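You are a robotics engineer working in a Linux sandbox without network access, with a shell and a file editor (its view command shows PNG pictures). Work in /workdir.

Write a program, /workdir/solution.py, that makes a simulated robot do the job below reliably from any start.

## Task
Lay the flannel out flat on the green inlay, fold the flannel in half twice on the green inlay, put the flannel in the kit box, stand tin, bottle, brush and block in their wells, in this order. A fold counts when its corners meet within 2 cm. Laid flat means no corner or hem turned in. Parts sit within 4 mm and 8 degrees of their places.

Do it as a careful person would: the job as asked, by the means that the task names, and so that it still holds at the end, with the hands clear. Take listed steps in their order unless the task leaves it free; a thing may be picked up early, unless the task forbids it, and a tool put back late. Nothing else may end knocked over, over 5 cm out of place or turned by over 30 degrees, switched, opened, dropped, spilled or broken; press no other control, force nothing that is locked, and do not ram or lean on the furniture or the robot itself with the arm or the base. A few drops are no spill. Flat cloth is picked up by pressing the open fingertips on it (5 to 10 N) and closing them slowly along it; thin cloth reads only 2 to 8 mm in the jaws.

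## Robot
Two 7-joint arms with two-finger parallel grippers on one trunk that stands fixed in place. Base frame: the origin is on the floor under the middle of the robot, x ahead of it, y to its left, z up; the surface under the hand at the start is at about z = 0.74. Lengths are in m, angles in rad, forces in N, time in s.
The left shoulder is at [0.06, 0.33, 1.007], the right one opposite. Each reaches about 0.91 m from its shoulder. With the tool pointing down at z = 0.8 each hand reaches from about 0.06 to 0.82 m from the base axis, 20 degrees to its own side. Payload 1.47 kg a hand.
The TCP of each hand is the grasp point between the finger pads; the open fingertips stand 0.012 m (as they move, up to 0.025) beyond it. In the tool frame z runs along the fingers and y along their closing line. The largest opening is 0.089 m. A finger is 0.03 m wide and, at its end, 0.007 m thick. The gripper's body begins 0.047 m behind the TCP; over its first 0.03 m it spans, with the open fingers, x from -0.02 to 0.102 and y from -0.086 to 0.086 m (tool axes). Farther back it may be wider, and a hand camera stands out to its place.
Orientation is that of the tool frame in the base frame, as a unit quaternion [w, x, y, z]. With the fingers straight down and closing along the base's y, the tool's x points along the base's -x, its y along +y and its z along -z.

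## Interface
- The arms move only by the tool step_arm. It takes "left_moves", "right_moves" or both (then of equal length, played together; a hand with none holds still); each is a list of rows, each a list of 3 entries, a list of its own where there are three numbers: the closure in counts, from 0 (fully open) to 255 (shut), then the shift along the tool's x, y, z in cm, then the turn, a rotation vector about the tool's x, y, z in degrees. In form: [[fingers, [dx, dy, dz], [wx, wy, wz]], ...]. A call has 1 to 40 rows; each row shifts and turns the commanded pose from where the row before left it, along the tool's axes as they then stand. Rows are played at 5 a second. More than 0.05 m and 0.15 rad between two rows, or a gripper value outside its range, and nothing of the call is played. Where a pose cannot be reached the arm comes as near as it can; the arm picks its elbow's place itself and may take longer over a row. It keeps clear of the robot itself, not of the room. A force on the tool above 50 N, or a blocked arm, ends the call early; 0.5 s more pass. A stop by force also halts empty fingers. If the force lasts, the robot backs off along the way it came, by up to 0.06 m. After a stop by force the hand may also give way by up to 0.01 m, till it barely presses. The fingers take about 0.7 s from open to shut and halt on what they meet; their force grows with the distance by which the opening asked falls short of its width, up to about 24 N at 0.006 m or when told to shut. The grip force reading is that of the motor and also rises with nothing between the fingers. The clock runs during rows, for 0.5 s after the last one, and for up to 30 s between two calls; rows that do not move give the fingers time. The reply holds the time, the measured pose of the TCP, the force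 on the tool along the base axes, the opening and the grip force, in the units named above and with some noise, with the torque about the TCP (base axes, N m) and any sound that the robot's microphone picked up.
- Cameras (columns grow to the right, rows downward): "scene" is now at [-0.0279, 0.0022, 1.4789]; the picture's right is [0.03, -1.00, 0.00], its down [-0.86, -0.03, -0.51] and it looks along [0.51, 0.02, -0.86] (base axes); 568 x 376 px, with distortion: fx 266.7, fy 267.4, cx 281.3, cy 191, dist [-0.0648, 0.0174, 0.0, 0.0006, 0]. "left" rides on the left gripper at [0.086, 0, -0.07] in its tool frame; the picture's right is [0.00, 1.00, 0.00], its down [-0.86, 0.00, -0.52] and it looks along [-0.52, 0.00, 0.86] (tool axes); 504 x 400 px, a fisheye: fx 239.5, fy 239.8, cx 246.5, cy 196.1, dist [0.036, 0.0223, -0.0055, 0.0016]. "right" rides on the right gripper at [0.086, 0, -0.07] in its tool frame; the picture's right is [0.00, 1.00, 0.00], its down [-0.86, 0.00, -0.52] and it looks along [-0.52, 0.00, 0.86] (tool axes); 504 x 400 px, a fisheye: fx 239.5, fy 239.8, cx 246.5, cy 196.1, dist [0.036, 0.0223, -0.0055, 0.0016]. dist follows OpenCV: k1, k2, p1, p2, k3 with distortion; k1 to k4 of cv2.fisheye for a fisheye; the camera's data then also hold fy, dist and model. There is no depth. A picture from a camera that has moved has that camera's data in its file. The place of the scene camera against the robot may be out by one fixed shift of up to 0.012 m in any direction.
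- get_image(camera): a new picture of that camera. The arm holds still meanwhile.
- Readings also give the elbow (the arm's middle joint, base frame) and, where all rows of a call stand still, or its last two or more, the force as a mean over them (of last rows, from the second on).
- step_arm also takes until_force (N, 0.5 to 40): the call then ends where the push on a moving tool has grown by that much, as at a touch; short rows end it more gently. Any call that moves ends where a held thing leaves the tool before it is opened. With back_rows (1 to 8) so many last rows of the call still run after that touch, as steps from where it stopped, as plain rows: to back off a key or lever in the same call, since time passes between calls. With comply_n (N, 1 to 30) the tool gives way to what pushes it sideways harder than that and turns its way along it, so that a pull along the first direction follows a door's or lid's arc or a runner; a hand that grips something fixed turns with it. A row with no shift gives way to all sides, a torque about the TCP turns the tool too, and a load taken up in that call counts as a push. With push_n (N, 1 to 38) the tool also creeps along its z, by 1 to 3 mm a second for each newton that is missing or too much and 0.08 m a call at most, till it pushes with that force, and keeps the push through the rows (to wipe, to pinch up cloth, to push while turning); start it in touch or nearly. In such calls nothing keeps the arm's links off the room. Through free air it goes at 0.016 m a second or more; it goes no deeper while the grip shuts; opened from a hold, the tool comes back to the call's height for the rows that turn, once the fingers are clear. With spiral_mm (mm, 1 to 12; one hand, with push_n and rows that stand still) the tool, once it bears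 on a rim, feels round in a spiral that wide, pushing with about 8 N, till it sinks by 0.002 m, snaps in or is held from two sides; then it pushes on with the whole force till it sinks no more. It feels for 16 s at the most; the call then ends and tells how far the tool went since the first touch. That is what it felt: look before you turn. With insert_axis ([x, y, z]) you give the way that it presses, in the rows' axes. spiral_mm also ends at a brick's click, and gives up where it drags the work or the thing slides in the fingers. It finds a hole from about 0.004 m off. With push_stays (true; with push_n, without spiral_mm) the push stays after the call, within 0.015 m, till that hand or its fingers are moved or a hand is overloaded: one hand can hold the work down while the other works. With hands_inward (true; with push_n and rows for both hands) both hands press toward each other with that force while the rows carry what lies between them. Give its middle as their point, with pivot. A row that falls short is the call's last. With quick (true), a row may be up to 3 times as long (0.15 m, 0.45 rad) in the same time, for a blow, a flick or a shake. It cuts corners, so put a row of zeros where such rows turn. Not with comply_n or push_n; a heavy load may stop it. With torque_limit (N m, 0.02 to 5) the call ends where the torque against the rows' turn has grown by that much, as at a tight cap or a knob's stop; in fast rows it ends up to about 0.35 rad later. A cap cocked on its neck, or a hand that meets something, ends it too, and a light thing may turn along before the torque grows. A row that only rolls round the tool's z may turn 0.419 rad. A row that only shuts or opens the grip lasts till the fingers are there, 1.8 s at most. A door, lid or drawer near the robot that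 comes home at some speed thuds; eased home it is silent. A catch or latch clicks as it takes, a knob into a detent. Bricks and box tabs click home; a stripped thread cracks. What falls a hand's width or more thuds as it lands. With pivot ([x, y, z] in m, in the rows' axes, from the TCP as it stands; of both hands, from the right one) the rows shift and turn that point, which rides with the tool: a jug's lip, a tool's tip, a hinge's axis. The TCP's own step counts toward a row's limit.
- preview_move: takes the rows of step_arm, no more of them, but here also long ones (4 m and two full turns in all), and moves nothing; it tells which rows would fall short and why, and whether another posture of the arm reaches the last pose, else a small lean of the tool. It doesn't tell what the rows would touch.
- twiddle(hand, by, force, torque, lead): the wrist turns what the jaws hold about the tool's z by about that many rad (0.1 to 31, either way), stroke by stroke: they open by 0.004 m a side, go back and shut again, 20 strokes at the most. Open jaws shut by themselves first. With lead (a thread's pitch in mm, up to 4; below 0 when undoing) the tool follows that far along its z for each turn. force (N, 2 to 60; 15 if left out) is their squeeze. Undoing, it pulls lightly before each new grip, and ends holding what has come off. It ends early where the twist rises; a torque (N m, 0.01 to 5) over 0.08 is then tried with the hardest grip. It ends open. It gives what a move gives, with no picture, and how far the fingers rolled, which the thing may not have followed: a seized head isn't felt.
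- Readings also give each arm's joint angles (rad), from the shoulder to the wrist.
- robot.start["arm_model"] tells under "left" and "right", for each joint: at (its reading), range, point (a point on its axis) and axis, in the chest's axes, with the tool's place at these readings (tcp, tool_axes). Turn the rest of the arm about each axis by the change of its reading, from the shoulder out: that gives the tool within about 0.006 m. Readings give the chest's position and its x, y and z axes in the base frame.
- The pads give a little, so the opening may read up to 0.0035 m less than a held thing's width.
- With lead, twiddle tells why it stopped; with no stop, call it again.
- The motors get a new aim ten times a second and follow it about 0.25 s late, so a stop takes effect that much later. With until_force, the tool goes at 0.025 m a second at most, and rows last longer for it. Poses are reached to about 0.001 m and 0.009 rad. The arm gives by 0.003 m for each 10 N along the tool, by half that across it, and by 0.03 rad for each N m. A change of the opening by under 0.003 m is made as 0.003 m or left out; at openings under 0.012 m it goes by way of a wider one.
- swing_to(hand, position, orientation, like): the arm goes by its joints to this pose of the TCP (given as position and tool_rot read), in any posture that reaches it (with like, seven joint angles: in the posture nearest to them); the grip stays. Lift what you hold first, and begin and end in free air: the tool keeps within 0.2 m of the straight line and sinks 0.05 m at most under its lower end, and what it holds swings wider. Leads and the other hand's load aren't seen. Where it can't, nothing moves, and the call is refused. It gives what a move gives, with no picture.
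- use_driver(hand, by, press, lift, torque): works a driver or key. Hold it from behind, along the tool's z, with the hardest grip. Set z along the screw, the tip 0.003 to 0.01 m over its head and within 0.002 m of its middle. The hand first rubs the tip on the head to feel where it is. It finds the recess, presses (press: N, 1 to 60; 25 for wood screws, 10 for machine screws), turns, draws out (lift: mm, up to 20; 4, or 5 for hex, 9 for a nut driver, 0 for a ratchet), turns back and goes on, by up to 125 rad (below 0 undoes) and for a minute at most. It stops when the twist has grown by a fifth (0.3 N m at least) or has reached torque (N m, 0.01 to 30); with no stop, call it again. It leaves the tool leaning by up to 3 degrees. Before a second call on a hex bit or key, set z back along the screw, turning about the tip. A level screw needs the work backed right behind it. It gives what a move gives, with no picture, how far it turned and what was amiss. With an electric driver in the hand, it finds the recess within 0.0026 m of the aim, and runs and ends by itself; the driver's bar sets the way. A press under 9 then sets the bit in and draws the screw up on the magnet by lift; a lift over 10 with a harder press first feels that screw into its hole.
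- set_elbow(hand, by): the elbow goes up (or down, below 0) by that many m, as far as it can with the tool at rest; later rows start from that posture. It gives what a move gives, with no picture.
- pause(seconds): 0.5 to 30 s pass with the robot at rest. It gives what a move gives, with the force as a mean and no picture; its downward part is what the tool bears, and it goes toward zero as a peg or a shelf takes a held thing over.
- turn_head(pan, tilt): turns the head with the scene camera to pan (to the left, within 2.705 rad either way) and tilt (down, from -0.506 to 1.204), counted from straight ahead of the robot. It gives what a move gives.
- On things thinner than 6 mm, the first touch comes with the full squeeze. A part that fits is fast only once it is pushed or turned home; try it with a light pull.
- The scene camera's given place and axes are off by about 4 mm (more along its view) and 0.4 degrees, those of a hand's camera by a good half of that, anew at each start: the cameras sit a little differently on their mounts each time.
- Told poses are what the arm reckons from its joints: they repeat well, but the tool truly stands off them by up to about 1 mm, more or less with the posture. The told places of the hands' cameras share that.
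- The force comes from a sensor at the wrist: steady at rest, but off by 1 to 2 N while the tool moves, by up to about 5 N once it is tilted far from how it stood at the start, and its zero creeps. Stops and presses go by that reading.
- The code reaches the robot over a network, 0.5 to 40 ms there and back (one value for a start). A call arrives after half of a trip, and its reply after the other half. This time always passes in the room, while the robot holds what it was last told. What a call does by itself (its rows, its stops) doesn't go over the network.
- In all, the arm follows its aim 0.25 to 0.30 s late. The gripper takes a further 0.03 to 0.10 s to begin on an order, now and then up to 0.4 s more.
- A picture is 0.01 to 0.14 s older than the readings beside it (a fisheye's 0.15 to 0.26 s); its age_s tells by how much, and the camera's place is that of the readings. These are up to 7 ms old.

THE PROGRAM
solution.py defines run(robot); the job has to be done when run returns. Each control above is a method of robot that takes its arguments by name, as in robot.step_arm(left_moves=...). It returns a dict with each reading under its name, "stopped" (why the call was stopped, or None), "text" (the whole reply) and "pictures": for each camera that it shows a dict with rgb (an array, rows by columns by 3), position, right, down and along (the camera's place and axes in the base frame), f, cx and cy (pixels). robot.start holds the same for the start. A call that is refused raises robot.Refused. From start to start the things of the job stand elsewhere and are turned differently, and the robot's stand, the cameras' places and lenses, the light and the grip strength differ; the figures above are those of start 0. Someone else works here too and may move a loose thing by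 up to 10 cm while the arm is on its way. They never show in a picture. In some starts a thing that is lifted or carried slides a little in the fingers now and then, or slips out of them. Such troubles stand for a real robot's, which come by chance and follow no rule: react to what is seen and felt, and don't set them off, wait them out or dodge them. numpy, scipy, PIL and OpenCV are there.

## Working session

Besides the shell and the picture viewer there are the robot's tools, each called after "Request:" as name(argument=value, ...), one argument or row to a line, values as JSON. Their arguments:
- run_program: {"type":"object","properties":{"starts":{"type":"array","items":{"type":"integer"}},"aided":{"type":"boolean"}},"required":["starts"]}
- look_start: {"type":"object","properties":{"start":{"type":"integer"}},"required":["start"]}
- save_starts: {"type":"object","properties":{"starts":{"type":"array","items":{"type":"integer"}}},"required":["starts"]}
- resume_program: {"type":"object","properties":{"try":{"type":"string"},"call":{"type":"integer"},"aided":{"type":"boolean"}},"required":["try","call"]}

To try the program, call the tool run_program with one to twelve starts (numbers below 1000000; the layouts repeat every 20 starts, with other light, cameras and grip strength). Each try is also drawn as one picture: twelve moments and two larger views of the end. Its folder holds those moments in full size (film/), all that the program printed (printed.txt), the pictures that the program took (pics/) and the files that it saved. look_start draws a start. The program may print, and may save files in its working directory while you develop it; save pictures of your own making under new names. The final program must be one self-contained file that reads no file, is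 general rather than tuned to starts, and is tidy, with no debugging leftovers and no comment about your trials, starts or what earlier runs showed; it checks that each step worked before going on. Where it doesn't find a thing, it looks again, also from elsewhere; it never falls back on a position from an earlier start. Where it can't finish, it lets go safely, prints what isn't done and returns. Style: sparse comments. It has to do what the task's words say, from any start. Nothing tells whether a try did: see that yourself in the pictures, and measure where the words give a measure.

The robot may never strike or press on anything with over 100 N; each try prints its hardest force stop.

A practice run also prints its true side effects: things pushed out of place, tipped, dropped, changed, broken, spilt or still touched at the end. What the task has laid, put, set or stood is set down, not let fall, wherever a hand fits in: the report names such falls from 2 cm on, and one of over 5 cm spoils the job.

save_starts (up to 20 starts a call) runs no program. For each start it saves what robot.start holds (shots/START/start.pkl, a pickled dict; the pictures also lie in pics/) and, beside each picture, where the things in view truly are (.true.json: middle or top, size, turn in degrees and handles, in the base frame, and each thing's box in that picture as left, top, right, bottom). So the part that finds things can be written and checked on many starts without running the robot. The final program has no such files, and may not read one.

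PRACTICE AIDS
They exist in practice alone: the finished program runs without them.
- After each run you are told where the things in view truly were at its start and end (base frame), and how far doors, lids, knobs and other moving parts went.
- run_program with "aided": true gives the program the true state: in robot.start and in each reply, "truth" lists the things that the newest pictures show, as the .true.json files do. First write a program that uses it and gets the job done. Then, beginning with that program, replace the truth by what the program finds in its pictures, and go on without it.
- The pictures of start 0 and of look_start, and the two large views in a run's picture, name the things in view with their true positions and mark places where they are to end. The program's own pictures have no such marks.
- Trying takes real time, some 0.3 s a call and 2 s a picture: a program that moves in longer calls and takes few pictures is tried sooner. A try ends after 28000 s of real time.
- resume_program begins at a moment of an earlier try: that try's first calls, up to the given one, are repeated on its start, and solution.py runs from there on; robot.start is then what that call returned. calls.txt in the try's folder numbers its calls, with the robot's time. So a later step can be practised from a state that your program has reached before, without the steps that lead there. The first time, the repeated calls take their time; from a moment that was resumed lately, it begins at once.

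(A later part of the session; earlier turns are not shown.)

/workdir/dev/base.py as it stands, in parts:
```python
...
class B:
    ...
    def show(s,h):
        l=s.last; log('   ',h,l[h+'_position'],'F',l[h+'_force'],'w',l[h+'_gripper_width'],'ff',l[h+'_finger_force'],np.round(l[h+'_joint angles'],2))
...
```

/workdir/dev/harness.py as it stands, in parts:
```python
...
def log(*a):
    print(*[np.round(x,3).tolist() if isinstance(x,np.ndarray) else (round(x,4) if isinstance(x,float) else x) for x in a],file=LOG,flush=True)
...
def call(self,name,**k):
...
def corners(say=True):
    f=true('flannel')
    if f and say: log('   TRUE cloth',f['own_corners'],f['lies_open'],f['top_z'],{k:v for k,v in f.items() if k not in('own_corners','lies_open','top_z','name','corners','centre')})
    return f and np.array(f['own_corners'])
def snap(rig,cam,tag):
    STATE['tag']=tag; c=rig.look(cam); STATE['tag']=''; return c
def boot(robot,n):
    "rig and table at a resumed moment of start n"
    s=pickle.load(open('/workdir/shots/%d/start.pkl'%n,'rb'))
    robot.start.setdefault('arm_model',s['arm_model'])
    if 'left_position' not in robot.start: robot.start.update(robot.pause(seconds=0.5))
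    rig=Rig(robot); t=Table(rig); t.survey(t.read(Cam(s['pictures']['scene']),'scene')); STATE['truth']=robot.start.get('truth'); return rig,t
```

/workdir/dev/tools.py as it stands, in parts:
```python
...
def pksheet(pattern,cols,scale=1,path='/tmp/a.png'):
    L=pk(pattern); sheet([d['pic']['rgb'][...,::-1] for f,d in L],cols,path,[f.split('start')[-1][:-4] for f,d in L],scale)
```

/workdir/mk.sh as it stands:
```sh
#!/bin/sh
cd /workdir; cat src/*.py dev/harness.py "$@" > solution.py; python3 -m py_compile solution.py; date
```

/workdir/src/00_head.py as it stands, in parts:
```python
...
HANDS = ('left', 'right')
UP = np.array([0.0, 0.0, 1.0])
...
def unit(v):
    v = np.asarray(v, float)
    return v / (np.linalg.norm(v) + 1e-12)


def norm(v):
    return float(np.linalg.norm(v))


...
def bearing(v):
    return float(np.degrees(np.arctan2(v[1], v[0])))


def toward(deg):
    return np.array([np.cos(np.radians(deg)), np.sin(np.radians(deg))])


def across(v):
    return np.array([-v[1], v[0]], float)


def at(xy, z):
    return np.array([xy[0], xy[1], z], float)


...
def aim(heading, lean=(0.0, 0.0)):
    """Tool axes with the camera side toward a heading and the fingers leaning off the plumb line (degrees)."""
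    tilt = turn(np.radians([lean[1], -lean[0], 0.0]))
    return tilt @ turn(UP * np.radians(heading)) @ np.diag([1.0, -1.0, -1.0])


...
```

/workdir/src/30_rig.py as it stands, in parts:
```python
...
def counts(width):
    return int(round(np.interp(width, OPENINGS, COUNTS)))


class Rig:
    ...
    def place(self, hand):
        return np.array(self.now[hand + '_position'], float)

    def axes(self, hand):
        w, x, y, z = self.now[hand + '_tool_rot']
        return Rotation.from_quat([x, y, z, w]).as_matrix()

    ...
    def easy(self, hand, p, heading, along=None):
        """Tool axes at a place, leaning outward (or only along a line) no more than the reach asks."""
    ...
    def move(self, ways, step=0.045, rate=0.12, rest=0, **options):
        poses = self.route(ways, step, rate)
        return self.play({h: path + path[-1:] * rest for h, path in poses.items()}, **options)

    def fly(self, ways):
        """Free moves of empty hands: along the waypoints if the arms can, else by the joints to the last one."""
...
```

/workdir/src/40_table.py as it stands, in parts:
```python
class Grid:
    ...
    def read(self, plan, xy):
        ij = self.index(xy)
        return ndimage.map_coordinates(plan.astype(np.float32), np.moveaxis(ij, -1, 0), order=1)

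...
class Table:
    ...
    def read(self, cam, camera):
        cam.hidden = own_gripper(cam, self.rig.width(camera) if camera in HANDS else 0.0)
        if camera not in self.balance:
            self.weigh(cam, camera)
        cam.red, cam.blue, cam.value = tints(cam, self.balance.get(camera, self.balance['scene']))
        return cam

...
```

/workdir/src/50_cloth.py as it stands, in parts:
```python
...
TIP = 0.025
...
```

Request:
resume_program(
  try="006_start8",
  call=40,
  aided=true,
)

```text
start 8: the program ran to its end; ended at 135 s after 33 calls; force stops 0; side effects: none; picture: runs/007_start8/film.png
truly, at the start (base frame, m): flannel middle [0.505, 0.189, 0.755], its own corners [[0.61, 0.185, 0.741], [0.507, 0.177, 0.741], [0.357, 0.114, 0.741], [0.549, 0.271, 0.741]], 30% lying open; green inlay top [0.52, 0.2, 0.74], turned -90.0 degrees; kit box top [0.423, -0.146, 0.746], turned -177.0 degrees; kit box middle [0.425, -0.179, 0.755], turned -177.0 degrees; polish tin middle [0.626, -0.235, 0.763], turned 130.0 degrees; cleaner bottle middle [0.721, -0.258, 0.751], turned -88.0 degrees; round brush middle [0.633, -0.134, 0.773], turned -20.0 degrees; buffing block middle [0.63, -0.048, 0.776], turned 11.0 degrees; small goods board middle [0.644, -0.16, 0.743], turned -88.0 degrees
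truly, at the end (base frame, m): flannel middle [0.511, 0.19, 0.744], its own corners [[0.471, 0.03, 0.741], [0.464, 0.34, 0.741], [0.46, 0.321, 0.743], [0.457, 0.065, 0.745]], 46% lying open; green inlay top [0.52, 0.2, 0.74], turned -90.0 degrees; kit box top [0.423, -0.146, 0.746], turned -177.0 degrees; kit box middle [0.425, -0.179, 0.755], turned -177.0 degrees; polish tin middle [0.626, -0.235, 0.763], turned 130.0 degrees; cleaner bottle middle [0.721, -0.258, 0.751], turned -88.0 degrees; round brush middle [0.633, -0.134, 0.773], turned -20.0 degrees; buffing block middle [0.63, -0.048, 0.776], turned 11.0 degrees; small goods board middle [0.644, -0.16, 0.743], turned -88.0 degrees
```

```bash
cd /workdir; cut -c1-230 runs/007_start8/log.txt | grep -v get_image; python3 - <<'E'
exec(open('/workdir/dev/off.py').read())
pksheet('/workdir/runs/007_start8/p*.pkl',4,0.9)
E
```

```text
   TRUE cloth [[0.653, 0.052, 0.745], [0.644, 0.359, 0.748], [0.388, 0.368, 0.744], [0.394, 0.06, 0.75]] 0.88 0.752 {}
# 2 step_arm  t=88.3 (2)   l [0.3875, 0.3385, 0.85] F[0.0, 0.1, -0.1] w0.0288/0.0 r [0.3935, 0.0886, 0.8503] F[0.1, 0.3, 0.0] w0.0308/0.0
# 3 step_arm  t=89.6 (3)   l [0.389, 0.3404, 0.7697] F[0.0, 0.3, -0.4] w0.0288/0.0 r [0.3937, 0.0874, 0.7692] F[0.1, 0.0, 0.0] w0.0308/0.1
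# 5 step_arm  t=96.7 (26)   l [0.3907, 0.3392, 0.7662] F[0.9, -4.1, 6.0] w0.0044/3.4 r [0.3936, 0.092, 0.7659] F[-0.3, 4.1, 6.1] w0.0032/3.9
# 6 step_arm  t=97.4 (4)   l [0.3887, 0.3382, 0.7773] F[0.1, -5.0, -0.2] w0.0048/4.2 r [0.3933, 0.0906, 0.7757] F[-0.2, 4.8, 0.1] w0.0032/4.1
   TRUE cloth [[0.648, 0.053, 0.745], [0.645, 0.359, 0.748], [0.386, 0.345, 0.741], [0.391, 0.079, 0.742]] 0.87 0.763 {}
# 8 step_arm  t=100.0 (9)   l [0.321, 0.3249, 1.1094] F[-0.2, -1.2, -0.6] w0.002/27.9 r [0.3218, 0.084, 1.1091] F[0.3, 1.7, -0.6] w0.002/27.8
# 9 step_arm  t=101.0 (3) stopped in row 1 (right hand): the force on the tool changed by as much as was asked; the commanded pose now l  l [0.3209, 0.3252, 1.1099] F[0.0, -2.6, -0.4] w0.002/27.7 r [0.3217, 0.0833, 1.1099] F[0.2, 
span 0.2696 0.2339
   TRUE cloth [[0.346, 0.037, 0.814], [0.346, 0.347, 0.809], [0.318, 0.328, 1.07], [0.319, 0.076, 1.072]] 0.14 1.096 {}
# 11 step_arm  t=105.5 (18)   l [0.6606, 0.3206, 0.7724] F[0.0, -0.1, 0.0] w0.002/28.0 r [0.6532, 0.0858, 0.7745] F[0.2, 0.1, 0.3] w0.002/27.7
   TRUE cloth [[0.458, 0.034, 0.741], [0.461, 0.347, 0.741], [0.655, 0.331, 0.742], [0.649, 0.074, 0.743]] 0.78 0.763 {}
# 13 step_arm  t=106.7 (3)   l [0.6605, 0.3207, 0.7725] F[-0.1, -0.2, -0.3] w0.03/0.0 r [0.6533, 0.086, 0.775] F[0.2, -0.2, 0.0] w0.03/0.0
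   TRUE cloth [[0.458, 0.034, 0.741], [0.461, 0.347, 0.741], [0.658, 0.345, 0.742], [0.643, 0.071, 0.749]] 0.79 0.768 {}
# 15 step_arm  t=108.6 (5)   l [0.6615, 0.3205, 0.851] F[0.0, -0.1, 0.0] w0.03/0.1 r [0.6518, 0.0852, 0.8152] F[0.2, 0.1, 0.2] w0.03/0.0
# 17 swing_to  t=111.3 (3)   l [0.441, 0.2039, 1.0996] F[-0.1, -0.3, -0.4] w0.03/0.0
# 18 swing_to  t=113.9 (3)   r [0.4298, -0.0667, 0.9797] F[0.0, -0.2, 0.1] w0.03/0.0
   TRUE cloth [[0.458, 0.034, 0.741], [0.461, 0.347, 0.741], [0.656, 0.342, 0.743], [0.642, 0.071, 0.747]] 0.79 0.766 {}
# 20 step_arm  t=115.9 (2)   l [0.6549, 0.3142, 0.8509] F[0.0, -0.1, -0.1] w0.03/0.0 r [0.6436, 0.1014, 0.8516] F[0.0, 0.2, 0.2] w0.03/0.1
# 21 step_arm  t=117.2 (3)   l [0.6548, 0.3148, 0.7699] F[0.1, -0.1, -0.1] w0.03/0.2 r [0.6415, 0.0982, 0.7695] F[0.3, 0.1, 0.2] w0.03/0.0
# 23 step_arm  t=124.5 (28)   l [0.6559, 0.3142, 0.7666] F[-0.2, -0.1, 6.5] w0.0044/3.2 r [0.6433, 0.1007, 0.7665] F[-1.2, 0.5, 7.9] w0.0016/27.5
# 24 step_arm  t=125.8 (5)   l [0.6543, 0.314, 0.776] F[0.0, 0.0, -0.4] w0.002/28.0 r [0.6422, 0.0989, 0.7743] F[-0.1, 0.1, 0.0] w0.0016/28.0
   TRUE cloth [[0.471, 0.03, 0.741], [0.465, 0.341, 0.741], [0.656, 0.323, 0.742], [0.648, 0.088, 0.743]] 0.74 0.761 {}
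# 26 step_arm  t=129.2 (11)   l [0.4599, 0.3114, 0.7762] F[-0.3, -14.6, 0.0] w0.002/28.5 r [0.4554, 0.0707, 0.7796] F[0.7, 14.4, -0.1] w0.002/28.0
   TRUE cloth [[0.471, 0.03, 0.741], [0.465, 0.341, 0.741], [0.462, 0.321, 0.744], [0.461, 0.063, 0.745]] 0.46 0.764 {}
# 28 step_arm  t=132.0 (9)   l [0.4574, 0.3075, 0.7764] F[0.1, -0.1, -0.3] w0.03/0.0 r [0.4519, 0.0752, 0.7817] F[0.3, 0.0, 0.1] w0.0308/0.0
   TRUE cloth [[0.471, 0.03, 0.741], [0.464, 0.34, 0.741], [0.46, 0.321, 0.743], [0.457, 0.065, 0.745]] 0.46 0.765 {}
# 30 step_arm  t=133.1 (2)   l [0.4607, 0.3175, 0.8555] F[0.0, 0.0, -0.3] w0.03/0.2 r [0.4598, 0.0637, 0.8557] F[0.0, 0.1, 0.2] w0.0308/0.0
# 32 step_arm  t=134.9 (2)   l [0.4407, 0.2032, 1.1008] F[0.2, -0.4, -0.2] w0.03/0.0 r [0.4293, -0.0661, 0.98] F[0.1, 0.2, -0.2] w0.0308/0.0
   TRUE cloth [[0.471, 0.03, 0.741], [0.464, 0.34, 0.741], [0.46, 0.321, 0.743], [0.457, 0.065, 0.745]] 0.46 0.765 {}
```

View /tmp/a.png

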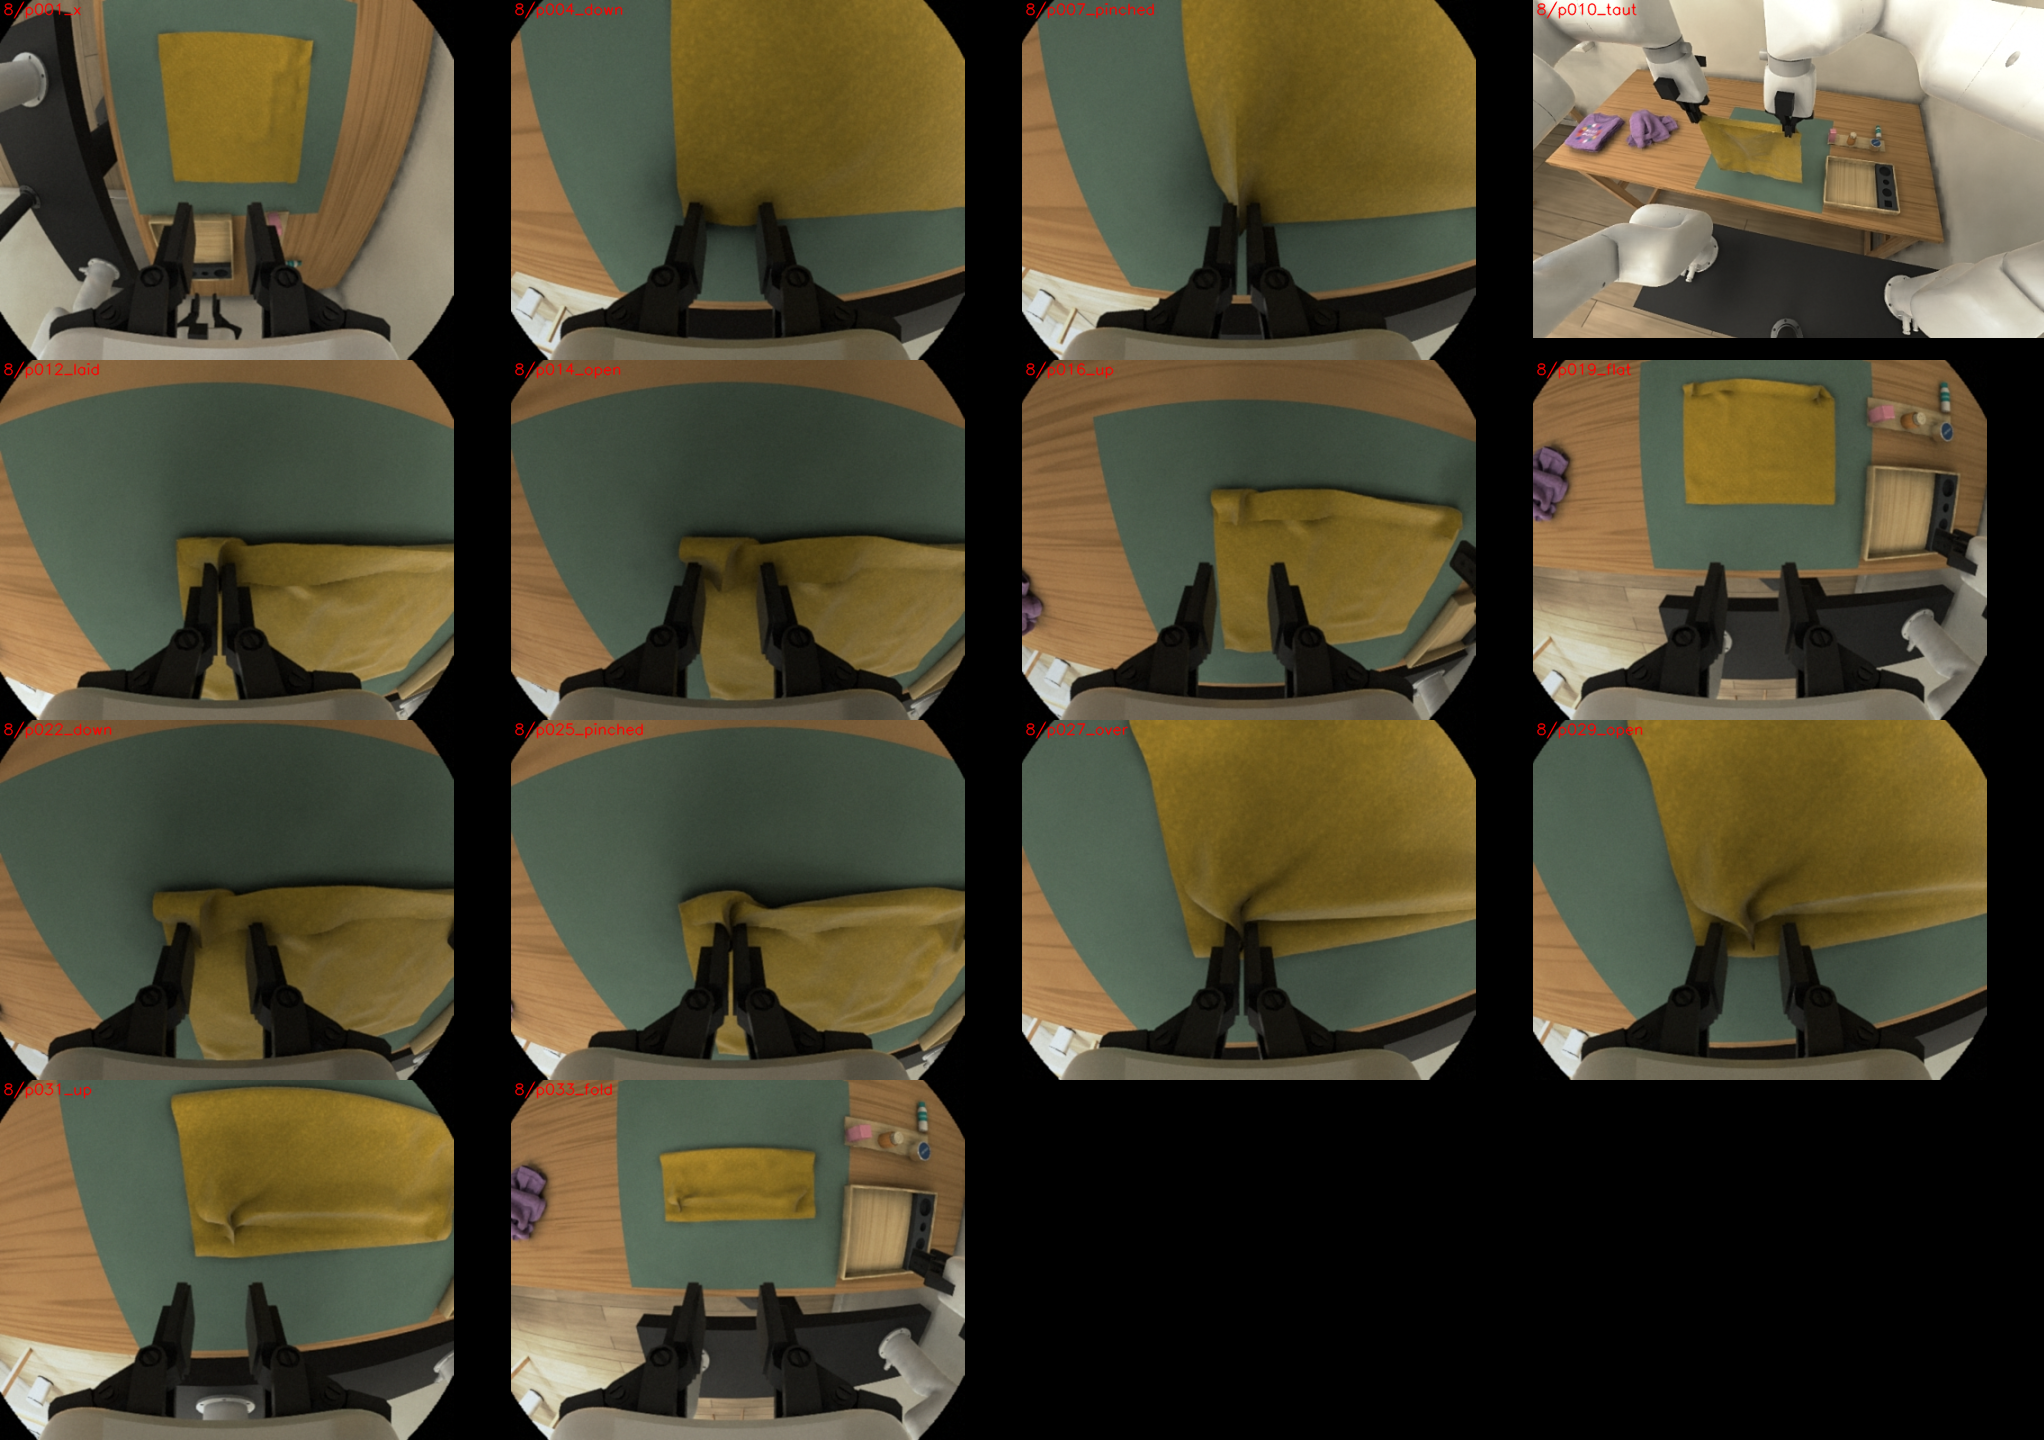

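```bash
cd /workdir
cat > dev/e6.py <<'E'
def run(robot):
    rig,t=boot(robot,8); G=t.mid; T=t.z; sg={'left':1,'right':-1}
    def overview(tag):
        p=at(G+[-0.11,0],T+0.36); q=at(G+[-0.1,-0.27],T+0.24)
        rig.fly({'left':[(p,aim(0,(13,0)),0.03)],'right':[(q,aim(0),0.03)]}); snap(rig,'left',tag); return corners()
    def spots(a,b,mid,ins,side=0.014):
        e=unit(a-b); n=across(e); n*=np.sign(n@(mid-a))
        return {'left':a-e*side+n*ins,'right':b+e*side+n*ins},bearing(e),n
    def pinch(P,hd,W):
        R={h:rig.easy(h,at(P[h],T+0.03),hd,toward(hd)) for h in P}
        rig.fly({h:[(at(P[h],T+0.11),R[h],W)] for h in P})
        tipz=lambda h: at(P[h],T+0.004)-TIP*R[h][:,2]+UP*0.015*abs(R[h][2,0])
        rig.move({h:[(tipz(h)+UP*0.03,R[h],W),(tipz(h),None)] for h in P},step=0.03)
        snap(rig,'right','down')
        rig.call('step_arm',push_n=7,**{h+'_moves':[[counts(w),[0,0,0],[0,0,0]] for w in [W,W,0,0]] for h in P})
        for h in P: rig.opening[h]=0.0
        rig.move({h:[(rig.place(h)+UP*0.015,None)] for h in P})
        snap(rig,'right','pinched'); corners()
    snap(rig,'left','x'); C=corners()[:,:2]
    o=np.argsort(C[:,0]); near=sorted(o[:2],key=lambda k:-C[k,1]); W=0.03
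    P,hd,n=spots(C[near[0]],C[near[1]],C.mean(0),0.020); pinch(P,hd,W)
    s=norm(rig.place('left')-rig.place('right')); x1=G[0]+0.12; y=G[1]
    def along(L): return {h:[(p,rig.easy(h,p,90)) for x,z in L for p in [at([x,y+sg[h]*s/2],T+z)]] for h in HANDS}
    rig.move(along([(x1-0.2,0.2),(x1-0.1,0.36),(x1,0.35)]),step=0.04); corners(); snap(rig,'scene','taut')
    rig.move(along([(x1-0.01,0.30),(x1-0.11,0.19),(x1-0.22,0.08),(x1-0.31,0.032)]),step=0.035); corners(); snap(rig,'right','laid')
    rig.call('step_arm',push_n=5,**{h+'_moves':[[counts(w),(rig.axes(h).T@[dx,0,0]).tolist(),[0,0,0]] for w,dx in [(0,0),(0,0),(0.014,-0.7),(0.022,-0.4),(0.03,-0.4),(0.038,-0.4),(0.038,0)]] for h in HANDS})
    for h in HANDS: rig.opening[h]=0.038
    snap(rig,'right','open'); corners()
    rig.move({h:[(rig.place(h)+[0.0,0,0.08],None)] for h in HANDS}); snap(rig,'right','up')
    C=overview('flat')[:,:2]
    o=np.argsort(C[:,0]); near=sorted(o[:2],key=lambda k:-C[k,1]); far=sorted(o[2:],key=lambda k:-C[k,1])
    P,hd,n=spots(C[far[0]],C[far[1]],C.mean(0),0.005); Q,hq,_=spots(C[near[0]],C[near[1]],C.mean(0),0.012); pinch(P,hd,W)
    us=np.linspace(0,1,9)[1:]; D=norm(P['left']-Q['left'])
    rig.move({h:[(at(P[h]+(Q[h]-P[h])*(1-np.cos(np.pi*u))/2,T+0.027+0.005*u+D*0.40*np.sin(np.pi*u)),aim(hd)) for u in us] for h in HANDS},step=0.03); corners()
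    snap(rig,'right','over')
    rig.move({h:[(None,None,0.03)] for h in HANDS},rest=1); snap(rig,'right','open'); corners()
    rig.move({h:[(rig.place(h)+at(n*0.04,0),None)] for h in HANDS},step=0.015); snap(rig,'right','swept'); corners()
    rig.move({h:[(rig.place(h)+[0.0,0,0.08],None)] for h in HANDS}); snap(rig,'right','up')
    C=overview('fold')
E
./mk.sh dev/e6.py
cat > /workdir/show.sh <<'E'
#!/bin/sh
# show.sh run cols scale
cd /workdir; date; cut -c1-${W:-210} runs/$1/log.txt | grep -v get_image | sed 's/step_arm  //; s/stopped in //'; python3 -c "
exec(open('/workdir/dev/off.py').read())
pksheet('/workdir/runs/$1/p*.pkl',${2:-4},${3:-0.8})"
E
chmod +x show.sh
```

```text
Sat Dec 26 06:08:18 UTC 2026
```

Request:
resume_program(
  try="006_start8",
  call=40,
  aided=true,
)

```text
start 8: the program ran to its end; ended at 128 s after 33 calls; force stops 0; side effects: none; picture: runs/008_start8/film.png
truly, at the start (base frame, m): flannel middle [0.505, 0.189, 0.755], its own corners [[0.61, 0.185, 0.741], [0.507, 0.177, 0.741], [0.357, 0.114, 0.741], [0.549, 0.271, 0.741]], 30% lying open; green inlay top [0.52, 0.2, 0.74], turned -90.0 degrees; kit box top [0.423, -0.146, 0.746], turned -177.0 degrees; kit box middle [0.425, -0.179, 0.755], turned -177.0 degrees; polish tin middle [0.626, -0.235, 0.763], turned 130.0 degrees; cleaner bottle middle [0.721, -0.258, 0.751], turned -88.0 degrees; round brush middle [0.633, -0.134, 0.773], turned -20.0 degrees; buffing block middle [0.63, -0.048, 0.776], turned 11.0 degrees; small goods board middle [0.644, -0.16, 0.743], turned -88.0 degrees
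truly, at the end (base frame, m): flannel middle [0.385, 0.23, 0.745], its own corners [[0.541, 0.238, 0.741], [0.264, 0.336, 0.759], [0.268, 0.35, 0.744], [0.341, 0.046, 0.743]], 56% lying open; green inlay top [0.52, 0.2, 0.74], turned -90.0 degrees; kit box top [0.423, -0.146, 0.746], turned -177.0 degrees; kit box middle [0.425, -0.179, 0.755], turned -177.0 degrees; polish tin middle [0.626, -0.235, 0.763], turned 130.0 degrees; cleaner bottle middle [0.721, -0.258, 0.751], turned -88.0 degrees; round brush middle [0.633, -0.134, 0.773], turned -20.0 degrees; buffing block middle [0.63, -0.048, 0.776], turned 11.0 degrees; small goods board middle [0.644, -0.16, 0.743], turned -88.0 degrees
```

```bash
cd /workdir && ./show.sh 008_start8 5 0.8
```

```text
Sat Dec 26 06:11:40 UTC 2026
   TRUE cloth [[0.653, 0.052, 0.745], [0.644, 0.359, 0.748], [0.388, 0.368, 0.744], [0.394, 0.06, 0.75]] 0.88 0.752 {}
# 2 t=88.2 (3)   l [0.4075, 0.3532, 0.8505] F[0.1, 0.0, -0.2] w0.0288/0.0 r [0.4142, 0.0745, 0.8502] F[0.0, 0.1, 0.1] w0.0312/0.0
# 3 t=89.6 (3)   l [0.4079, 0.3544, 0.7685] F[0.0, 0.2, -0.3] w0.0288/0.1 r [0.4141, 0.0745, 0.7694] F[0.1, 0.2, 0.0] w0.0312/0.1
# 5 t=95.8 (26)   l [0.4098, 0.3544, 0.7662] F[-1.2, 0.1, 6.8] w0.002/7.2 r [0.4149, 0.0759, 0.7659] F[0.3, -0.5, 6.3] w0.002/27.5
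# 6 t=96.6 (4)   l [0.4085, 0.3543, 0.7773] F[0.1, -0.2, -0.4] w0.002/7.2 r [0.4134, 0.0741, 0.7759] F[0.0, 0.6, -0.3] w0.002/28.0
   TRUE cloth [[0.639, 0.054, 0.745], [0.633, 0.362, 0.75], [0.396, 0.363, 0.744], [0.404, 0.059, 0.743]] 0.83 0.762 {}
# 8 t=100.1 (17)   l [0.651, 0.3461, 1.0896] F[0.0, -0.6, -0.4] w0.002/7.1 r [0.65, 0.0625, 1.0902] F[0.4, 0.9, -0.7] w0.002/27.7
   TRUE cloth [[0.696, 0.045, 0.798], [0.655, 0.346, 0.792], [0.637, 0.353, 1.057], [0.653, 0.056, 1.052]] 0.13 1.08 {}
# 10 t=104.5 (19)   l [0.3417, 0.3432, 0.7702] F[-0.2, 0.1, 0.1] w0.002/6.8 r [0.3404, 0.0661, 0.7722] F[0.3, -0.1, 0.0] w0.002/27.7
   TRUE cloth [[0.617, 0.041, 0.741], [0.614, 0.354, 0.741], [0.326, 0.351, 0.746], [0.328, 0.052, 0.742]] 0.93 0.758 {}
# 12 t=106.5 (6)   l [0.3233, 0.343, 0.7657] F[0.7, 0.0, 3.2] w0.0388/0.6 r [0.3216, 0.0665, 0.7715] F[0.2, 0.1, 0.0] w0.038/0.1
   TRUE cloth [[0.616, 0.056, 0.741], [0.589, 0.368, 0.741], [0.295, 0.352, 0.741], [0.31, 0.048, 0.743]] 0.95 0.752 {}
# 14 t=107.5 (3)   l [0.3219, 0.3434, 0.844] F[0.2, -0.3, 0.0] w0.0388/0.1 r [0.3207, 0.066, 0.8508] F[0.2, -0.1, -0.1] w0.038/0.1
# 16 t=109.7 (3)   l [0.4219, 0.2044, 1.0999] F[0.3, -0.5, -0.6] w0.0296/0.1 r [0.4302, -0.0652, 0.9811] F[0.2, 0.1, 0.0] w0.032/0.1
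   TRUE cloth [[0.616, 0.056, 0.741], [0.589, 0.368, 0.741], [0.289, 0.351, 0.749], [0.31, 0.047, 0.743]] 0.96 0.75 {}
# 18 t=112.8 (4)   l [0.5852, 0.3536, 0.8512] F[-0.1, 0.0, -0.4] w0.0296/0.3 r [0.6101, 0.0694, 0.8499] F[0.2, 0.0, 0.1] w0.032/0.0
# 19 t=115.0 (5)   l [0.5847, 0.3529, 0.769] F[0.1, 0.0, -0.1] w0.0296/0.0 r [0.6099, 0.0698, 0.7693] F[0.1, 0.0, 0.0] w0.032/0.0
# 21 t=117.2 (10)   l [0.5869, 0.3532, 0.7663] F[-1.9, -0.5, 7.9] w0.002/27.3 r [0.6106, 0.0706, 0.7655] F[-1.5, -0.7, 7.7] w0.0/21.9
# 22 t=117.9 (4)   l [0.5851, 0.3531, 0.7762] F[0.0, -0.1, -0.5] w0.002/27.6 r [0.6095, 0.0698, 0.7745] F[-0.4, 0.2, -0.4] w0.0/22.0
   TRUE cloth [[0.629, 0.063, 0.741], [0.584, 0.363, 0.75], [0.304, 0.358, 0.749], [0.321, 0.047, 0.743]] 0.95 0.761 {}
# 24 t=121.7 (17)   l [0.3021, 0.3374, 0.7728] F[0.3, 0.2, 0.3] w0.002/27.6 r [0.3218, 0.0616, 0.7723] F[0.0, 0.1, 0.2] w0.0/22.3
   TRUE cloth [[0.558, 0.226, 0.741], [0.301, 0.348, 0.747], [0.285, 0.354, 0.742], [0.338, 0.047, 0.743]] 0.57 0.767 {}
# 26 t=123.1 (5)   l [0.3017, 0.3372, 0.7721] F[-0.1, 0.2, -0.2] w0.03/0.0 r [0.3215, 0.0617, 0.7723] F[0.1, 0.0, 0.2] w0.03/0.0
   TRUE cloth [[0.558, 0.226, 0.741], [0.316, 0.348, 0.745], [0.286, 0.354, 0.745], [0.338, 0.047, 0.743]] 0.57 0.766 {}
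# 28 t=124.6 (5)   l [0.2618, 0.3336, 0.7721] F[0.1, -0.2, -0.1] w0.03/0.0 r [0.2813, 0.0589, 0.7724] F[-0.1, 0.2, -0.2] w0.03/0.0
   TRUE cloth [[0.541, 0.238, 0.741], [0.264, 0.34, 0.747], [0.268, 0.35, 0.744], [0.341, 0.046, 0.743]] 0.55 0.768 {}
# 30 t=125.6 (4)   l [0.2622, 0.3336, 0.8519] F[-0.3, 0.0, -0.5] w0.03/0.0 r [0.2817, 0.0586, 0.8519] F[0.3, 0.4, -0.2] w0.03/0.1
# 32 t=127.8 (4)   l [0.4216, 0.2049, 1.1001] F[-0.1, -0.2, -0.5] w0.03/0.0 r [0.4298, -0.0653, 0.9809] F[0.2, 0.0, -0.1] w0.03/0.2
   TRUE cloth [[0.541, 0.238, 0.741], [0.264, 0.336, 0.759], [0.268, 0.35, 0.744], [0.341, 0.046, 0.743]] 0.56 0.767 {}
```

View /tmp/a.png

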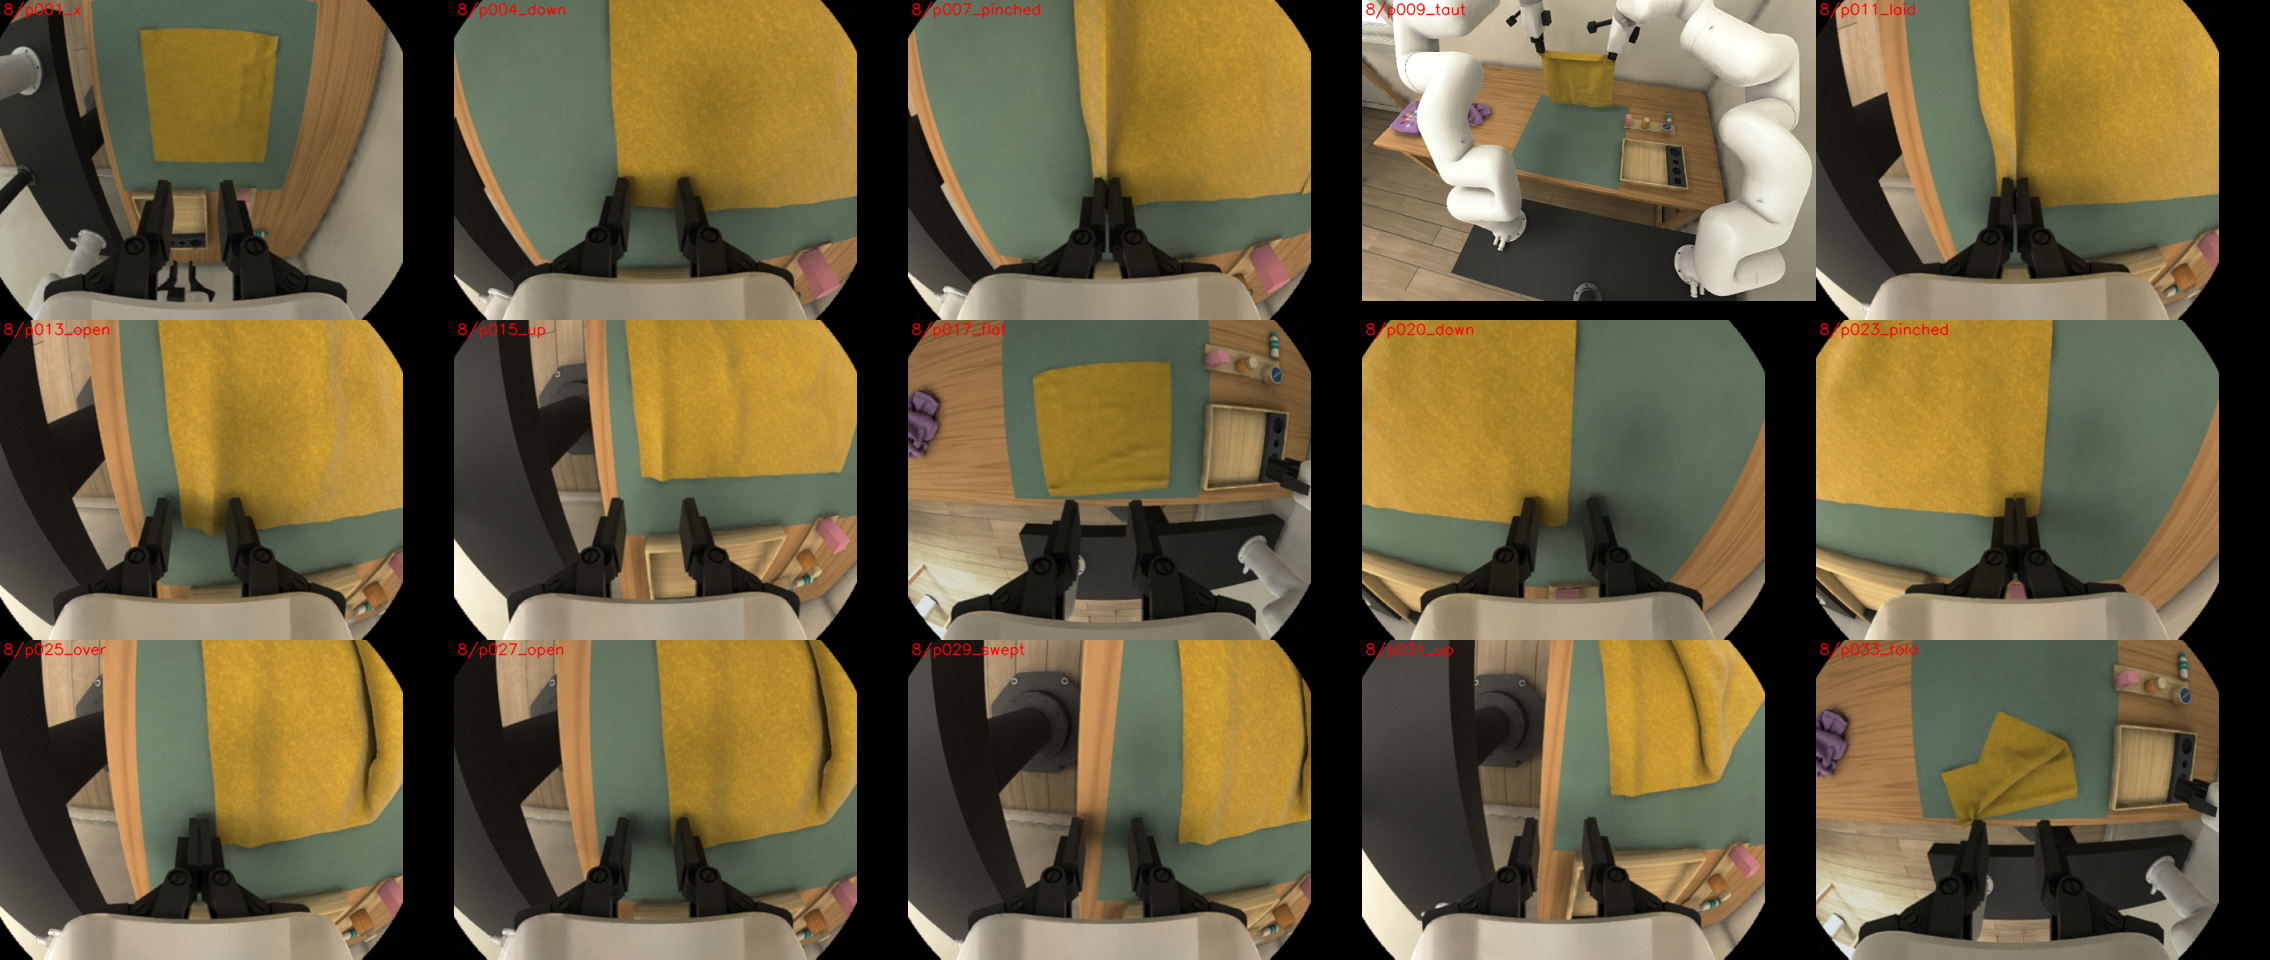

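```bash
cd /workdir && sed -n 52,60p runs/008_start8/calls.txt; cat > dev/e7.py <<'E'
VAR={'left':dict(W=0.020,ins=0.014,side=0.010,spin=0),'right':dict(W=0.015,ins=0.012,side=0.010,spin=0)}
def run(robot):
    rig,t=boot(robot,8); G=t.mid; T=t.z; sg={'left':1,'right':-1}; V=VAR
    def overview(tag):
        p=at(G+[-0.16,0],T+0.22); q=at(G+[-0.1,-0.27],T+0.24)
        rig.fly({'left':[(p,aim(0,(13,0)),0.03)],'right':[(q,aim(0),0.03)]}); snap(rig,'left',tag); return corners()
    def spots(a,b,mid,ins=None):
        e=unit(a-b); n=across(e); n*=np.sign(n@(mid-a))
        return {h:c-sg[h]*e*V[h]['side']+n*(V[h]['ins'] if ins is None else ins) for h,c in zip(HANDS,(a,b))},bearing(e),n
    def pinch(P,hd):
        R={h:rig.easy(h,at(P[h],T+0.03),hd[h],toward(hd[h])) for h in P}
        rig.fly({h:[(at(P[h],T+0.08),R[h],V[h]['W'])] for h in P})
        tipz=lambda h: at(P[h],T+0.002)-TIP*R[h][:,2]+UP*0.015*abs(R[h][2,0])
        rig.move({h:[(tipz(h)+UP*0.02,R[h]),(tipz(h),None)] for h in P},step=0.03)
        rig.call('step_arm',push_n=7,**{h+'_moves':[[counts(w),[0,0,0],[0,0,0]] for w in [V[h]['W']]*2+[0,0]] for h in P})
        for h in P: rig.opening[h]=0.0
        rig.move({h:[(rig.place(h)+UP*0.015,None)] for h in P}); corners()
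    both=lambda tag:[snap(rig,h,tag) for h in HANDS]
    snap(rig,'left','x'); C=corners()[:,:2]
    o=np.argsort(C[:,0]); near=sorted(o[:2],key=lambda k:-C[k,1]); far=sorted(o[2:],key=lambda k:-C[k,1])
    P,hd,n=spots(C[far[0]],C[far[1]],C.mean(0)); Q,hq,_=spots(C[near[0]],C[near[1]],C.mean(0),0.0); pinch(P,{h:hd for h in HANDS}); both('pinched')
    us=np.linspace(0,1,9)[1:]; D=norm(P['left']-Q['left'])
    rig.move({h:[(at(P[h]+(Q[h]-P[h])*(1-np.cos(np.pi*u))/2,T+0.027+0.005*u+D*0.40*np.sin(np.pi*u)),aim(hd+V[h]['spin']*u)) for u in us] for h in HANDS},step=0.03); corners()
    both('over')
    rig.move({h:[(rig.place(h)+at(n*0.008,0),None,0.018)] for h in HANDS},rest=2); corners()
    rig.move({h:[(rig.place(h)+[0.0,0,0.04],None)] for h in HANDS}); both('up')
    C=overview('fold')
E
./mk.sh dev/e7.py
```

```text
52 106.5 s step_arm
53 106.5 s get_image
54 107.5 s step_arm
55 107.5 s get_image
56 109.7 s step_arm
57 109.8 s get_image
58 112.8 s step_arm
59 115.0 s step_arm
60 115.0 s get_image
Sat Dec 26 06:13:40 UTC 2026
```

Request:
resume_program(
  try="008_start8",
  call=56,
  aided=true,
)

```text
start 8: the program ran to its end; ended at 131 s after 16 calls; force stops 0; side effects: none; picture: runs/009_start8/film.png
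truly, at the start (base frame, m): flannel middle [0.505, 0.189, 0.755], its own corners [[0.61, 0.185, 0.741], [0.507, 0.177, 0.741], [0.357, 0.114, 0.741], [0.549, 0.271, 0.741]], 30% lying open; green inlay top [0.52, 0.2, 0.74], turned -90.0 degrees; kit box top [0.423, -0.146, 0.746], turned -177.0 degrees; kit box middle [0.425, -0.179, 0.755], turned -177.0 degrees; polish tin middle [0.626, -0.235, 0.763], turned 130.0 degrees; cleaner bottle middle [0.721, -0.258, 0.751], turned -88.0 degrees; round brush middle [0.633, -0.134, 0.773], turned -20.0 degrees; buffing block middle [0.63, -0.048, 0.776], turned 11.0 degrees; small goods board middle [0.644, -0.16, 0.743], turned -88.0 degrees
truly, at the end (base frame, m): flannel middle [0.455, 0.207, 0.741], its own corners [[0.617, 0.057, 0.741], [0.598, 0.366, 0.741], [0.296, 0.357, 0.748], [0.311, 0.047, 0.743]], 97% lying open; green inlay top [0.52, 0.2, 0.74], turned -90.0 degrees; kit box top [0.423, -0.146, 0.746], turned -177.0 degrees; kit box middle [0.425, -0.179, 0.755], turned -177.0 degrees; polish tin middle [0.626, -0.235, 0.763], turned 130.0 degrees; cleaner bottle middle [0.721, -0.258, 0.751], turned -88.0 degrees; round brush middle [0.633, -0.134, 0.773], turned -20.0 degrees; buffing block middle [0.63, -0.048, 0.776], turned 11.0 degrees; small goods board middle [0.644, -0.16, 0.743], turned -88.0 degrees
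```

```bash
cd /workdir && ./show.sh 009_start8 4 1
```

```text
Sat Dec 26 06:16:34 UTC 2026
   TRUE cloth [[0.616, 0.056, 0.741], [0.589, 0.368, 0.741], [0.289, 0.351, 0.749], [0.31, 0.047, 0.743]] 0.96 0.75 {}
# 2 t=112.6 (3)   l [0.576, 0.3564, 0.8204] F[-0.1, 0.0, -0.1] w0.02/0.0 r [0.6034, 0.0646, 0.8199] F[0.0, 0.0, -0.1] w0.0156/0.0
# 3 t=114.6 (5)   l [0.5763, 0.3566, 0.7674] F[0.3, 0.0, -0.2] w0.02/0.0 r [0.6041, 0.0657, 0.7681] F[-0.1, 0.1, 0.0] w0.0156/0.1
# 4 t=120.8 (22)   l [0.5779, 0.3565, 0.7659] F[-1.8, 0.4, 8.2] w0.0008/0.1 r [0.6047, 0.0666, 0.7655] F[0.2, 0.3, 6.8] w0.0/16.7
# 5 t=121.5 (3)   l [0.5754, 0.3568, 0.7753] F[-0.1, 0.2, -0.6] w0.0004/0.0 r [0.6036, 0.0652, 0.7744] F[-0.2, 0.1, -0.3] w0.0/16.9
   TRUE cloth [[0.617, 0.057, 0.741], [0.598, 0.366, 0.741], [0.296, 0.357, 0.749], [0.311, 0.047, 0.743]] 0.97 0.749 {}
# 8 t=125.5 (5)   l [0.2902, 0.3401, 0.7739] F[0.1, 0.1, -0.2] w0.0004/0.0 r [0.3083, 0.0579, 0.7726] F[0.0, 0.0, 0.3] w0.0/16.5
   TRUE cloth [[0.617, 0.057, 0.741], [0.598, 0.366, 0.741], [0.296, 0.357, 0.749], [0.311, 0.047, 0.743]] 0.97 0.749 {}
# 11 t=126.8 (3)   l [0.2825, 0.339, 0.7733] F[0.0, -0.1, -0.2] w0.0184/0.1 r [0.3014, 0.0571, 0.7724] F[-0.1, 0.0, 0.0] w0.0188/0.0
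   TRUE cloth [[0.617, 0.057, 0.741], [0.598, 0.366, 0.741], [0.296, 0.357, 0.748], [0.311, 0.047, 0.743]] 0.97 0.749 {}
# 12 t=127.5 (1)   l [0.2822, 0.339, 0.8136] F[-0.5, -0.1, -0.2] w0.0184/0.2 r [0.3006, 0.0564, 0.8115] F[-0.1, 0.0, 0.1] w0.0188/0.0
# 15 t=130.6 (3)   l [0.3708, 0.2044, 0.9594] F[0.0, -0.6, -0.4] w0.0304/0.0 r [0.4306, -0.0659, 0.9787] F[0.1, -0.1, 0.4] w0.03/0.1
   TRUE cloth [[0.617, 0.057, 0.741], [0.598, 0.366, 0.741], [0.296, 0.357, 0.748], [0.311, 0.047, 0.743]] 0.97 0.749 {}
```

View /tmp/a.png

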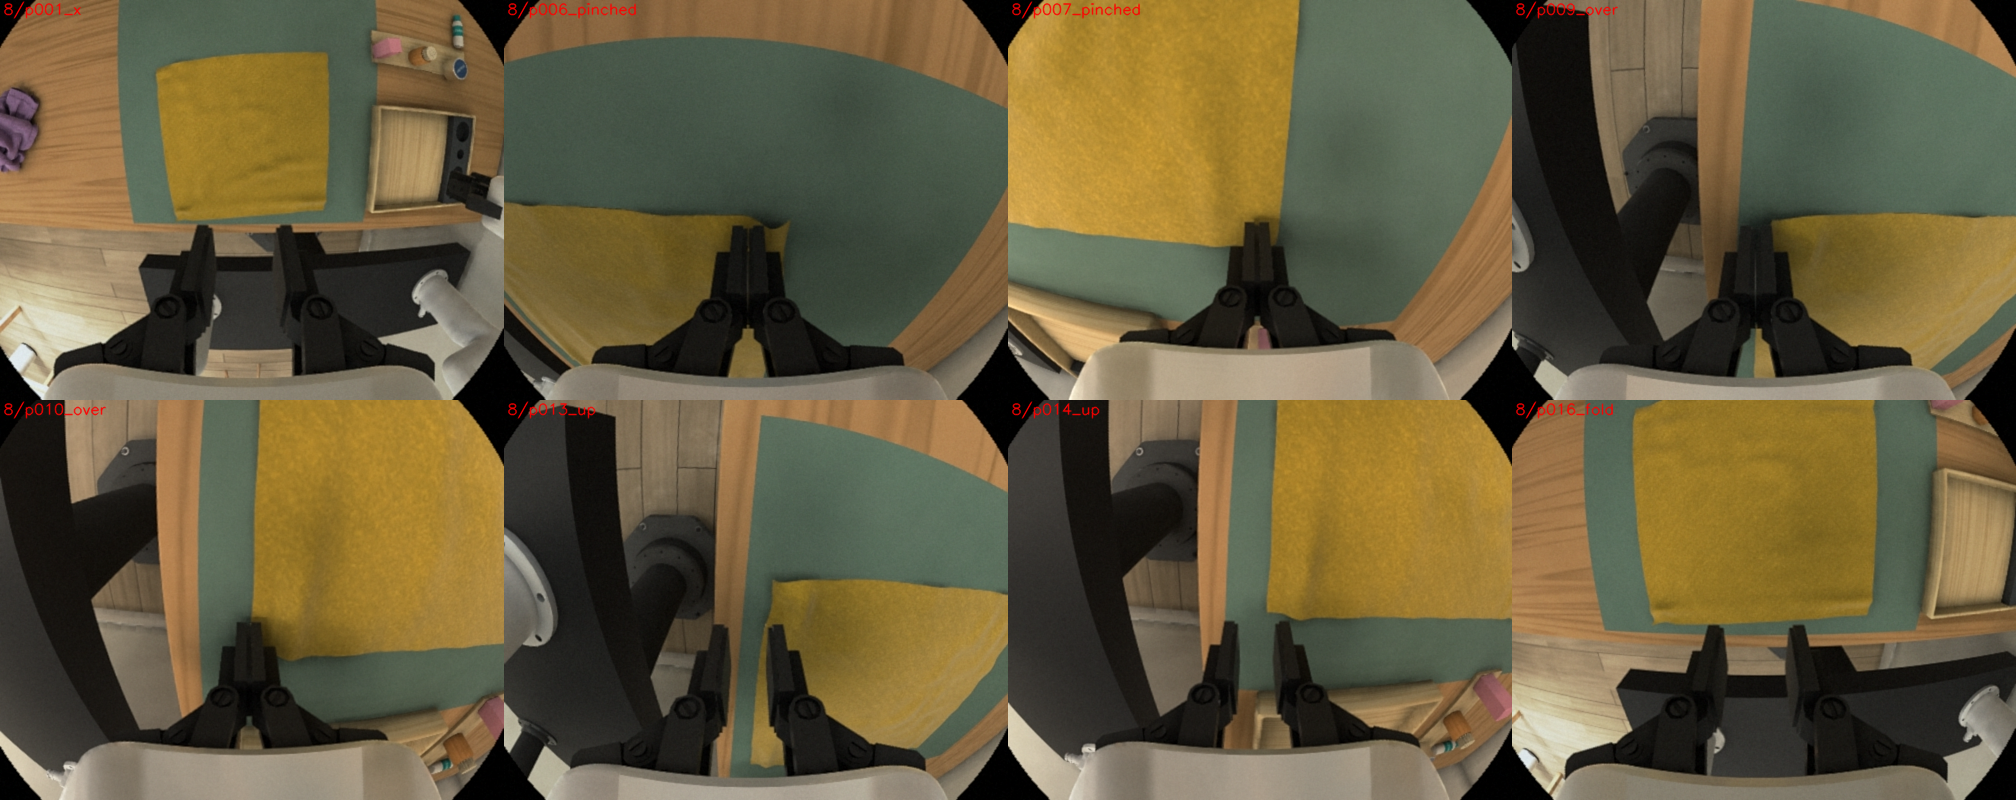

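```bash
cd /workdir; sed -i "1s/.*/VAR={'left':dict(W=0.030,ins=0.016,side=0.016,spin=90,hd=-45,end=0.016),'right':dict(W=0.03,ins=0.019,side=0.010,spin=0,hd=0,end=0.0)}/" dev/e7.py && python3 - <<'E'
s=open('/workdir/dev/e7.py').read()
s=s.replace("(V[h]['ins'] if ins is None else ins)","V[h][ins]").replace("ins=None","ins='ins'").replace("C.mean(0),0.0)","C.mean(0),'end')").replace("{h:hd for h in HANDS}","{h:hd+V[h]['hd'] for h in HANDS}").replace("aim(hd+V[h]['spin']*u)","aim(hd+V[h]['hd']+V[h]['spin']*u)")
s=s.replace("rig.place(h)+at(n*0.008,0),None,0.018","rig.place(h)+at(n*0.008*(V[h]['spin']==0),0),None,0.024")
open('/workdir/dev/e7.py','w').write(s)
E
./mk.sh dev/e7.py
```

```text
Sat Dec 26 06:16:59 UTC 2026
```

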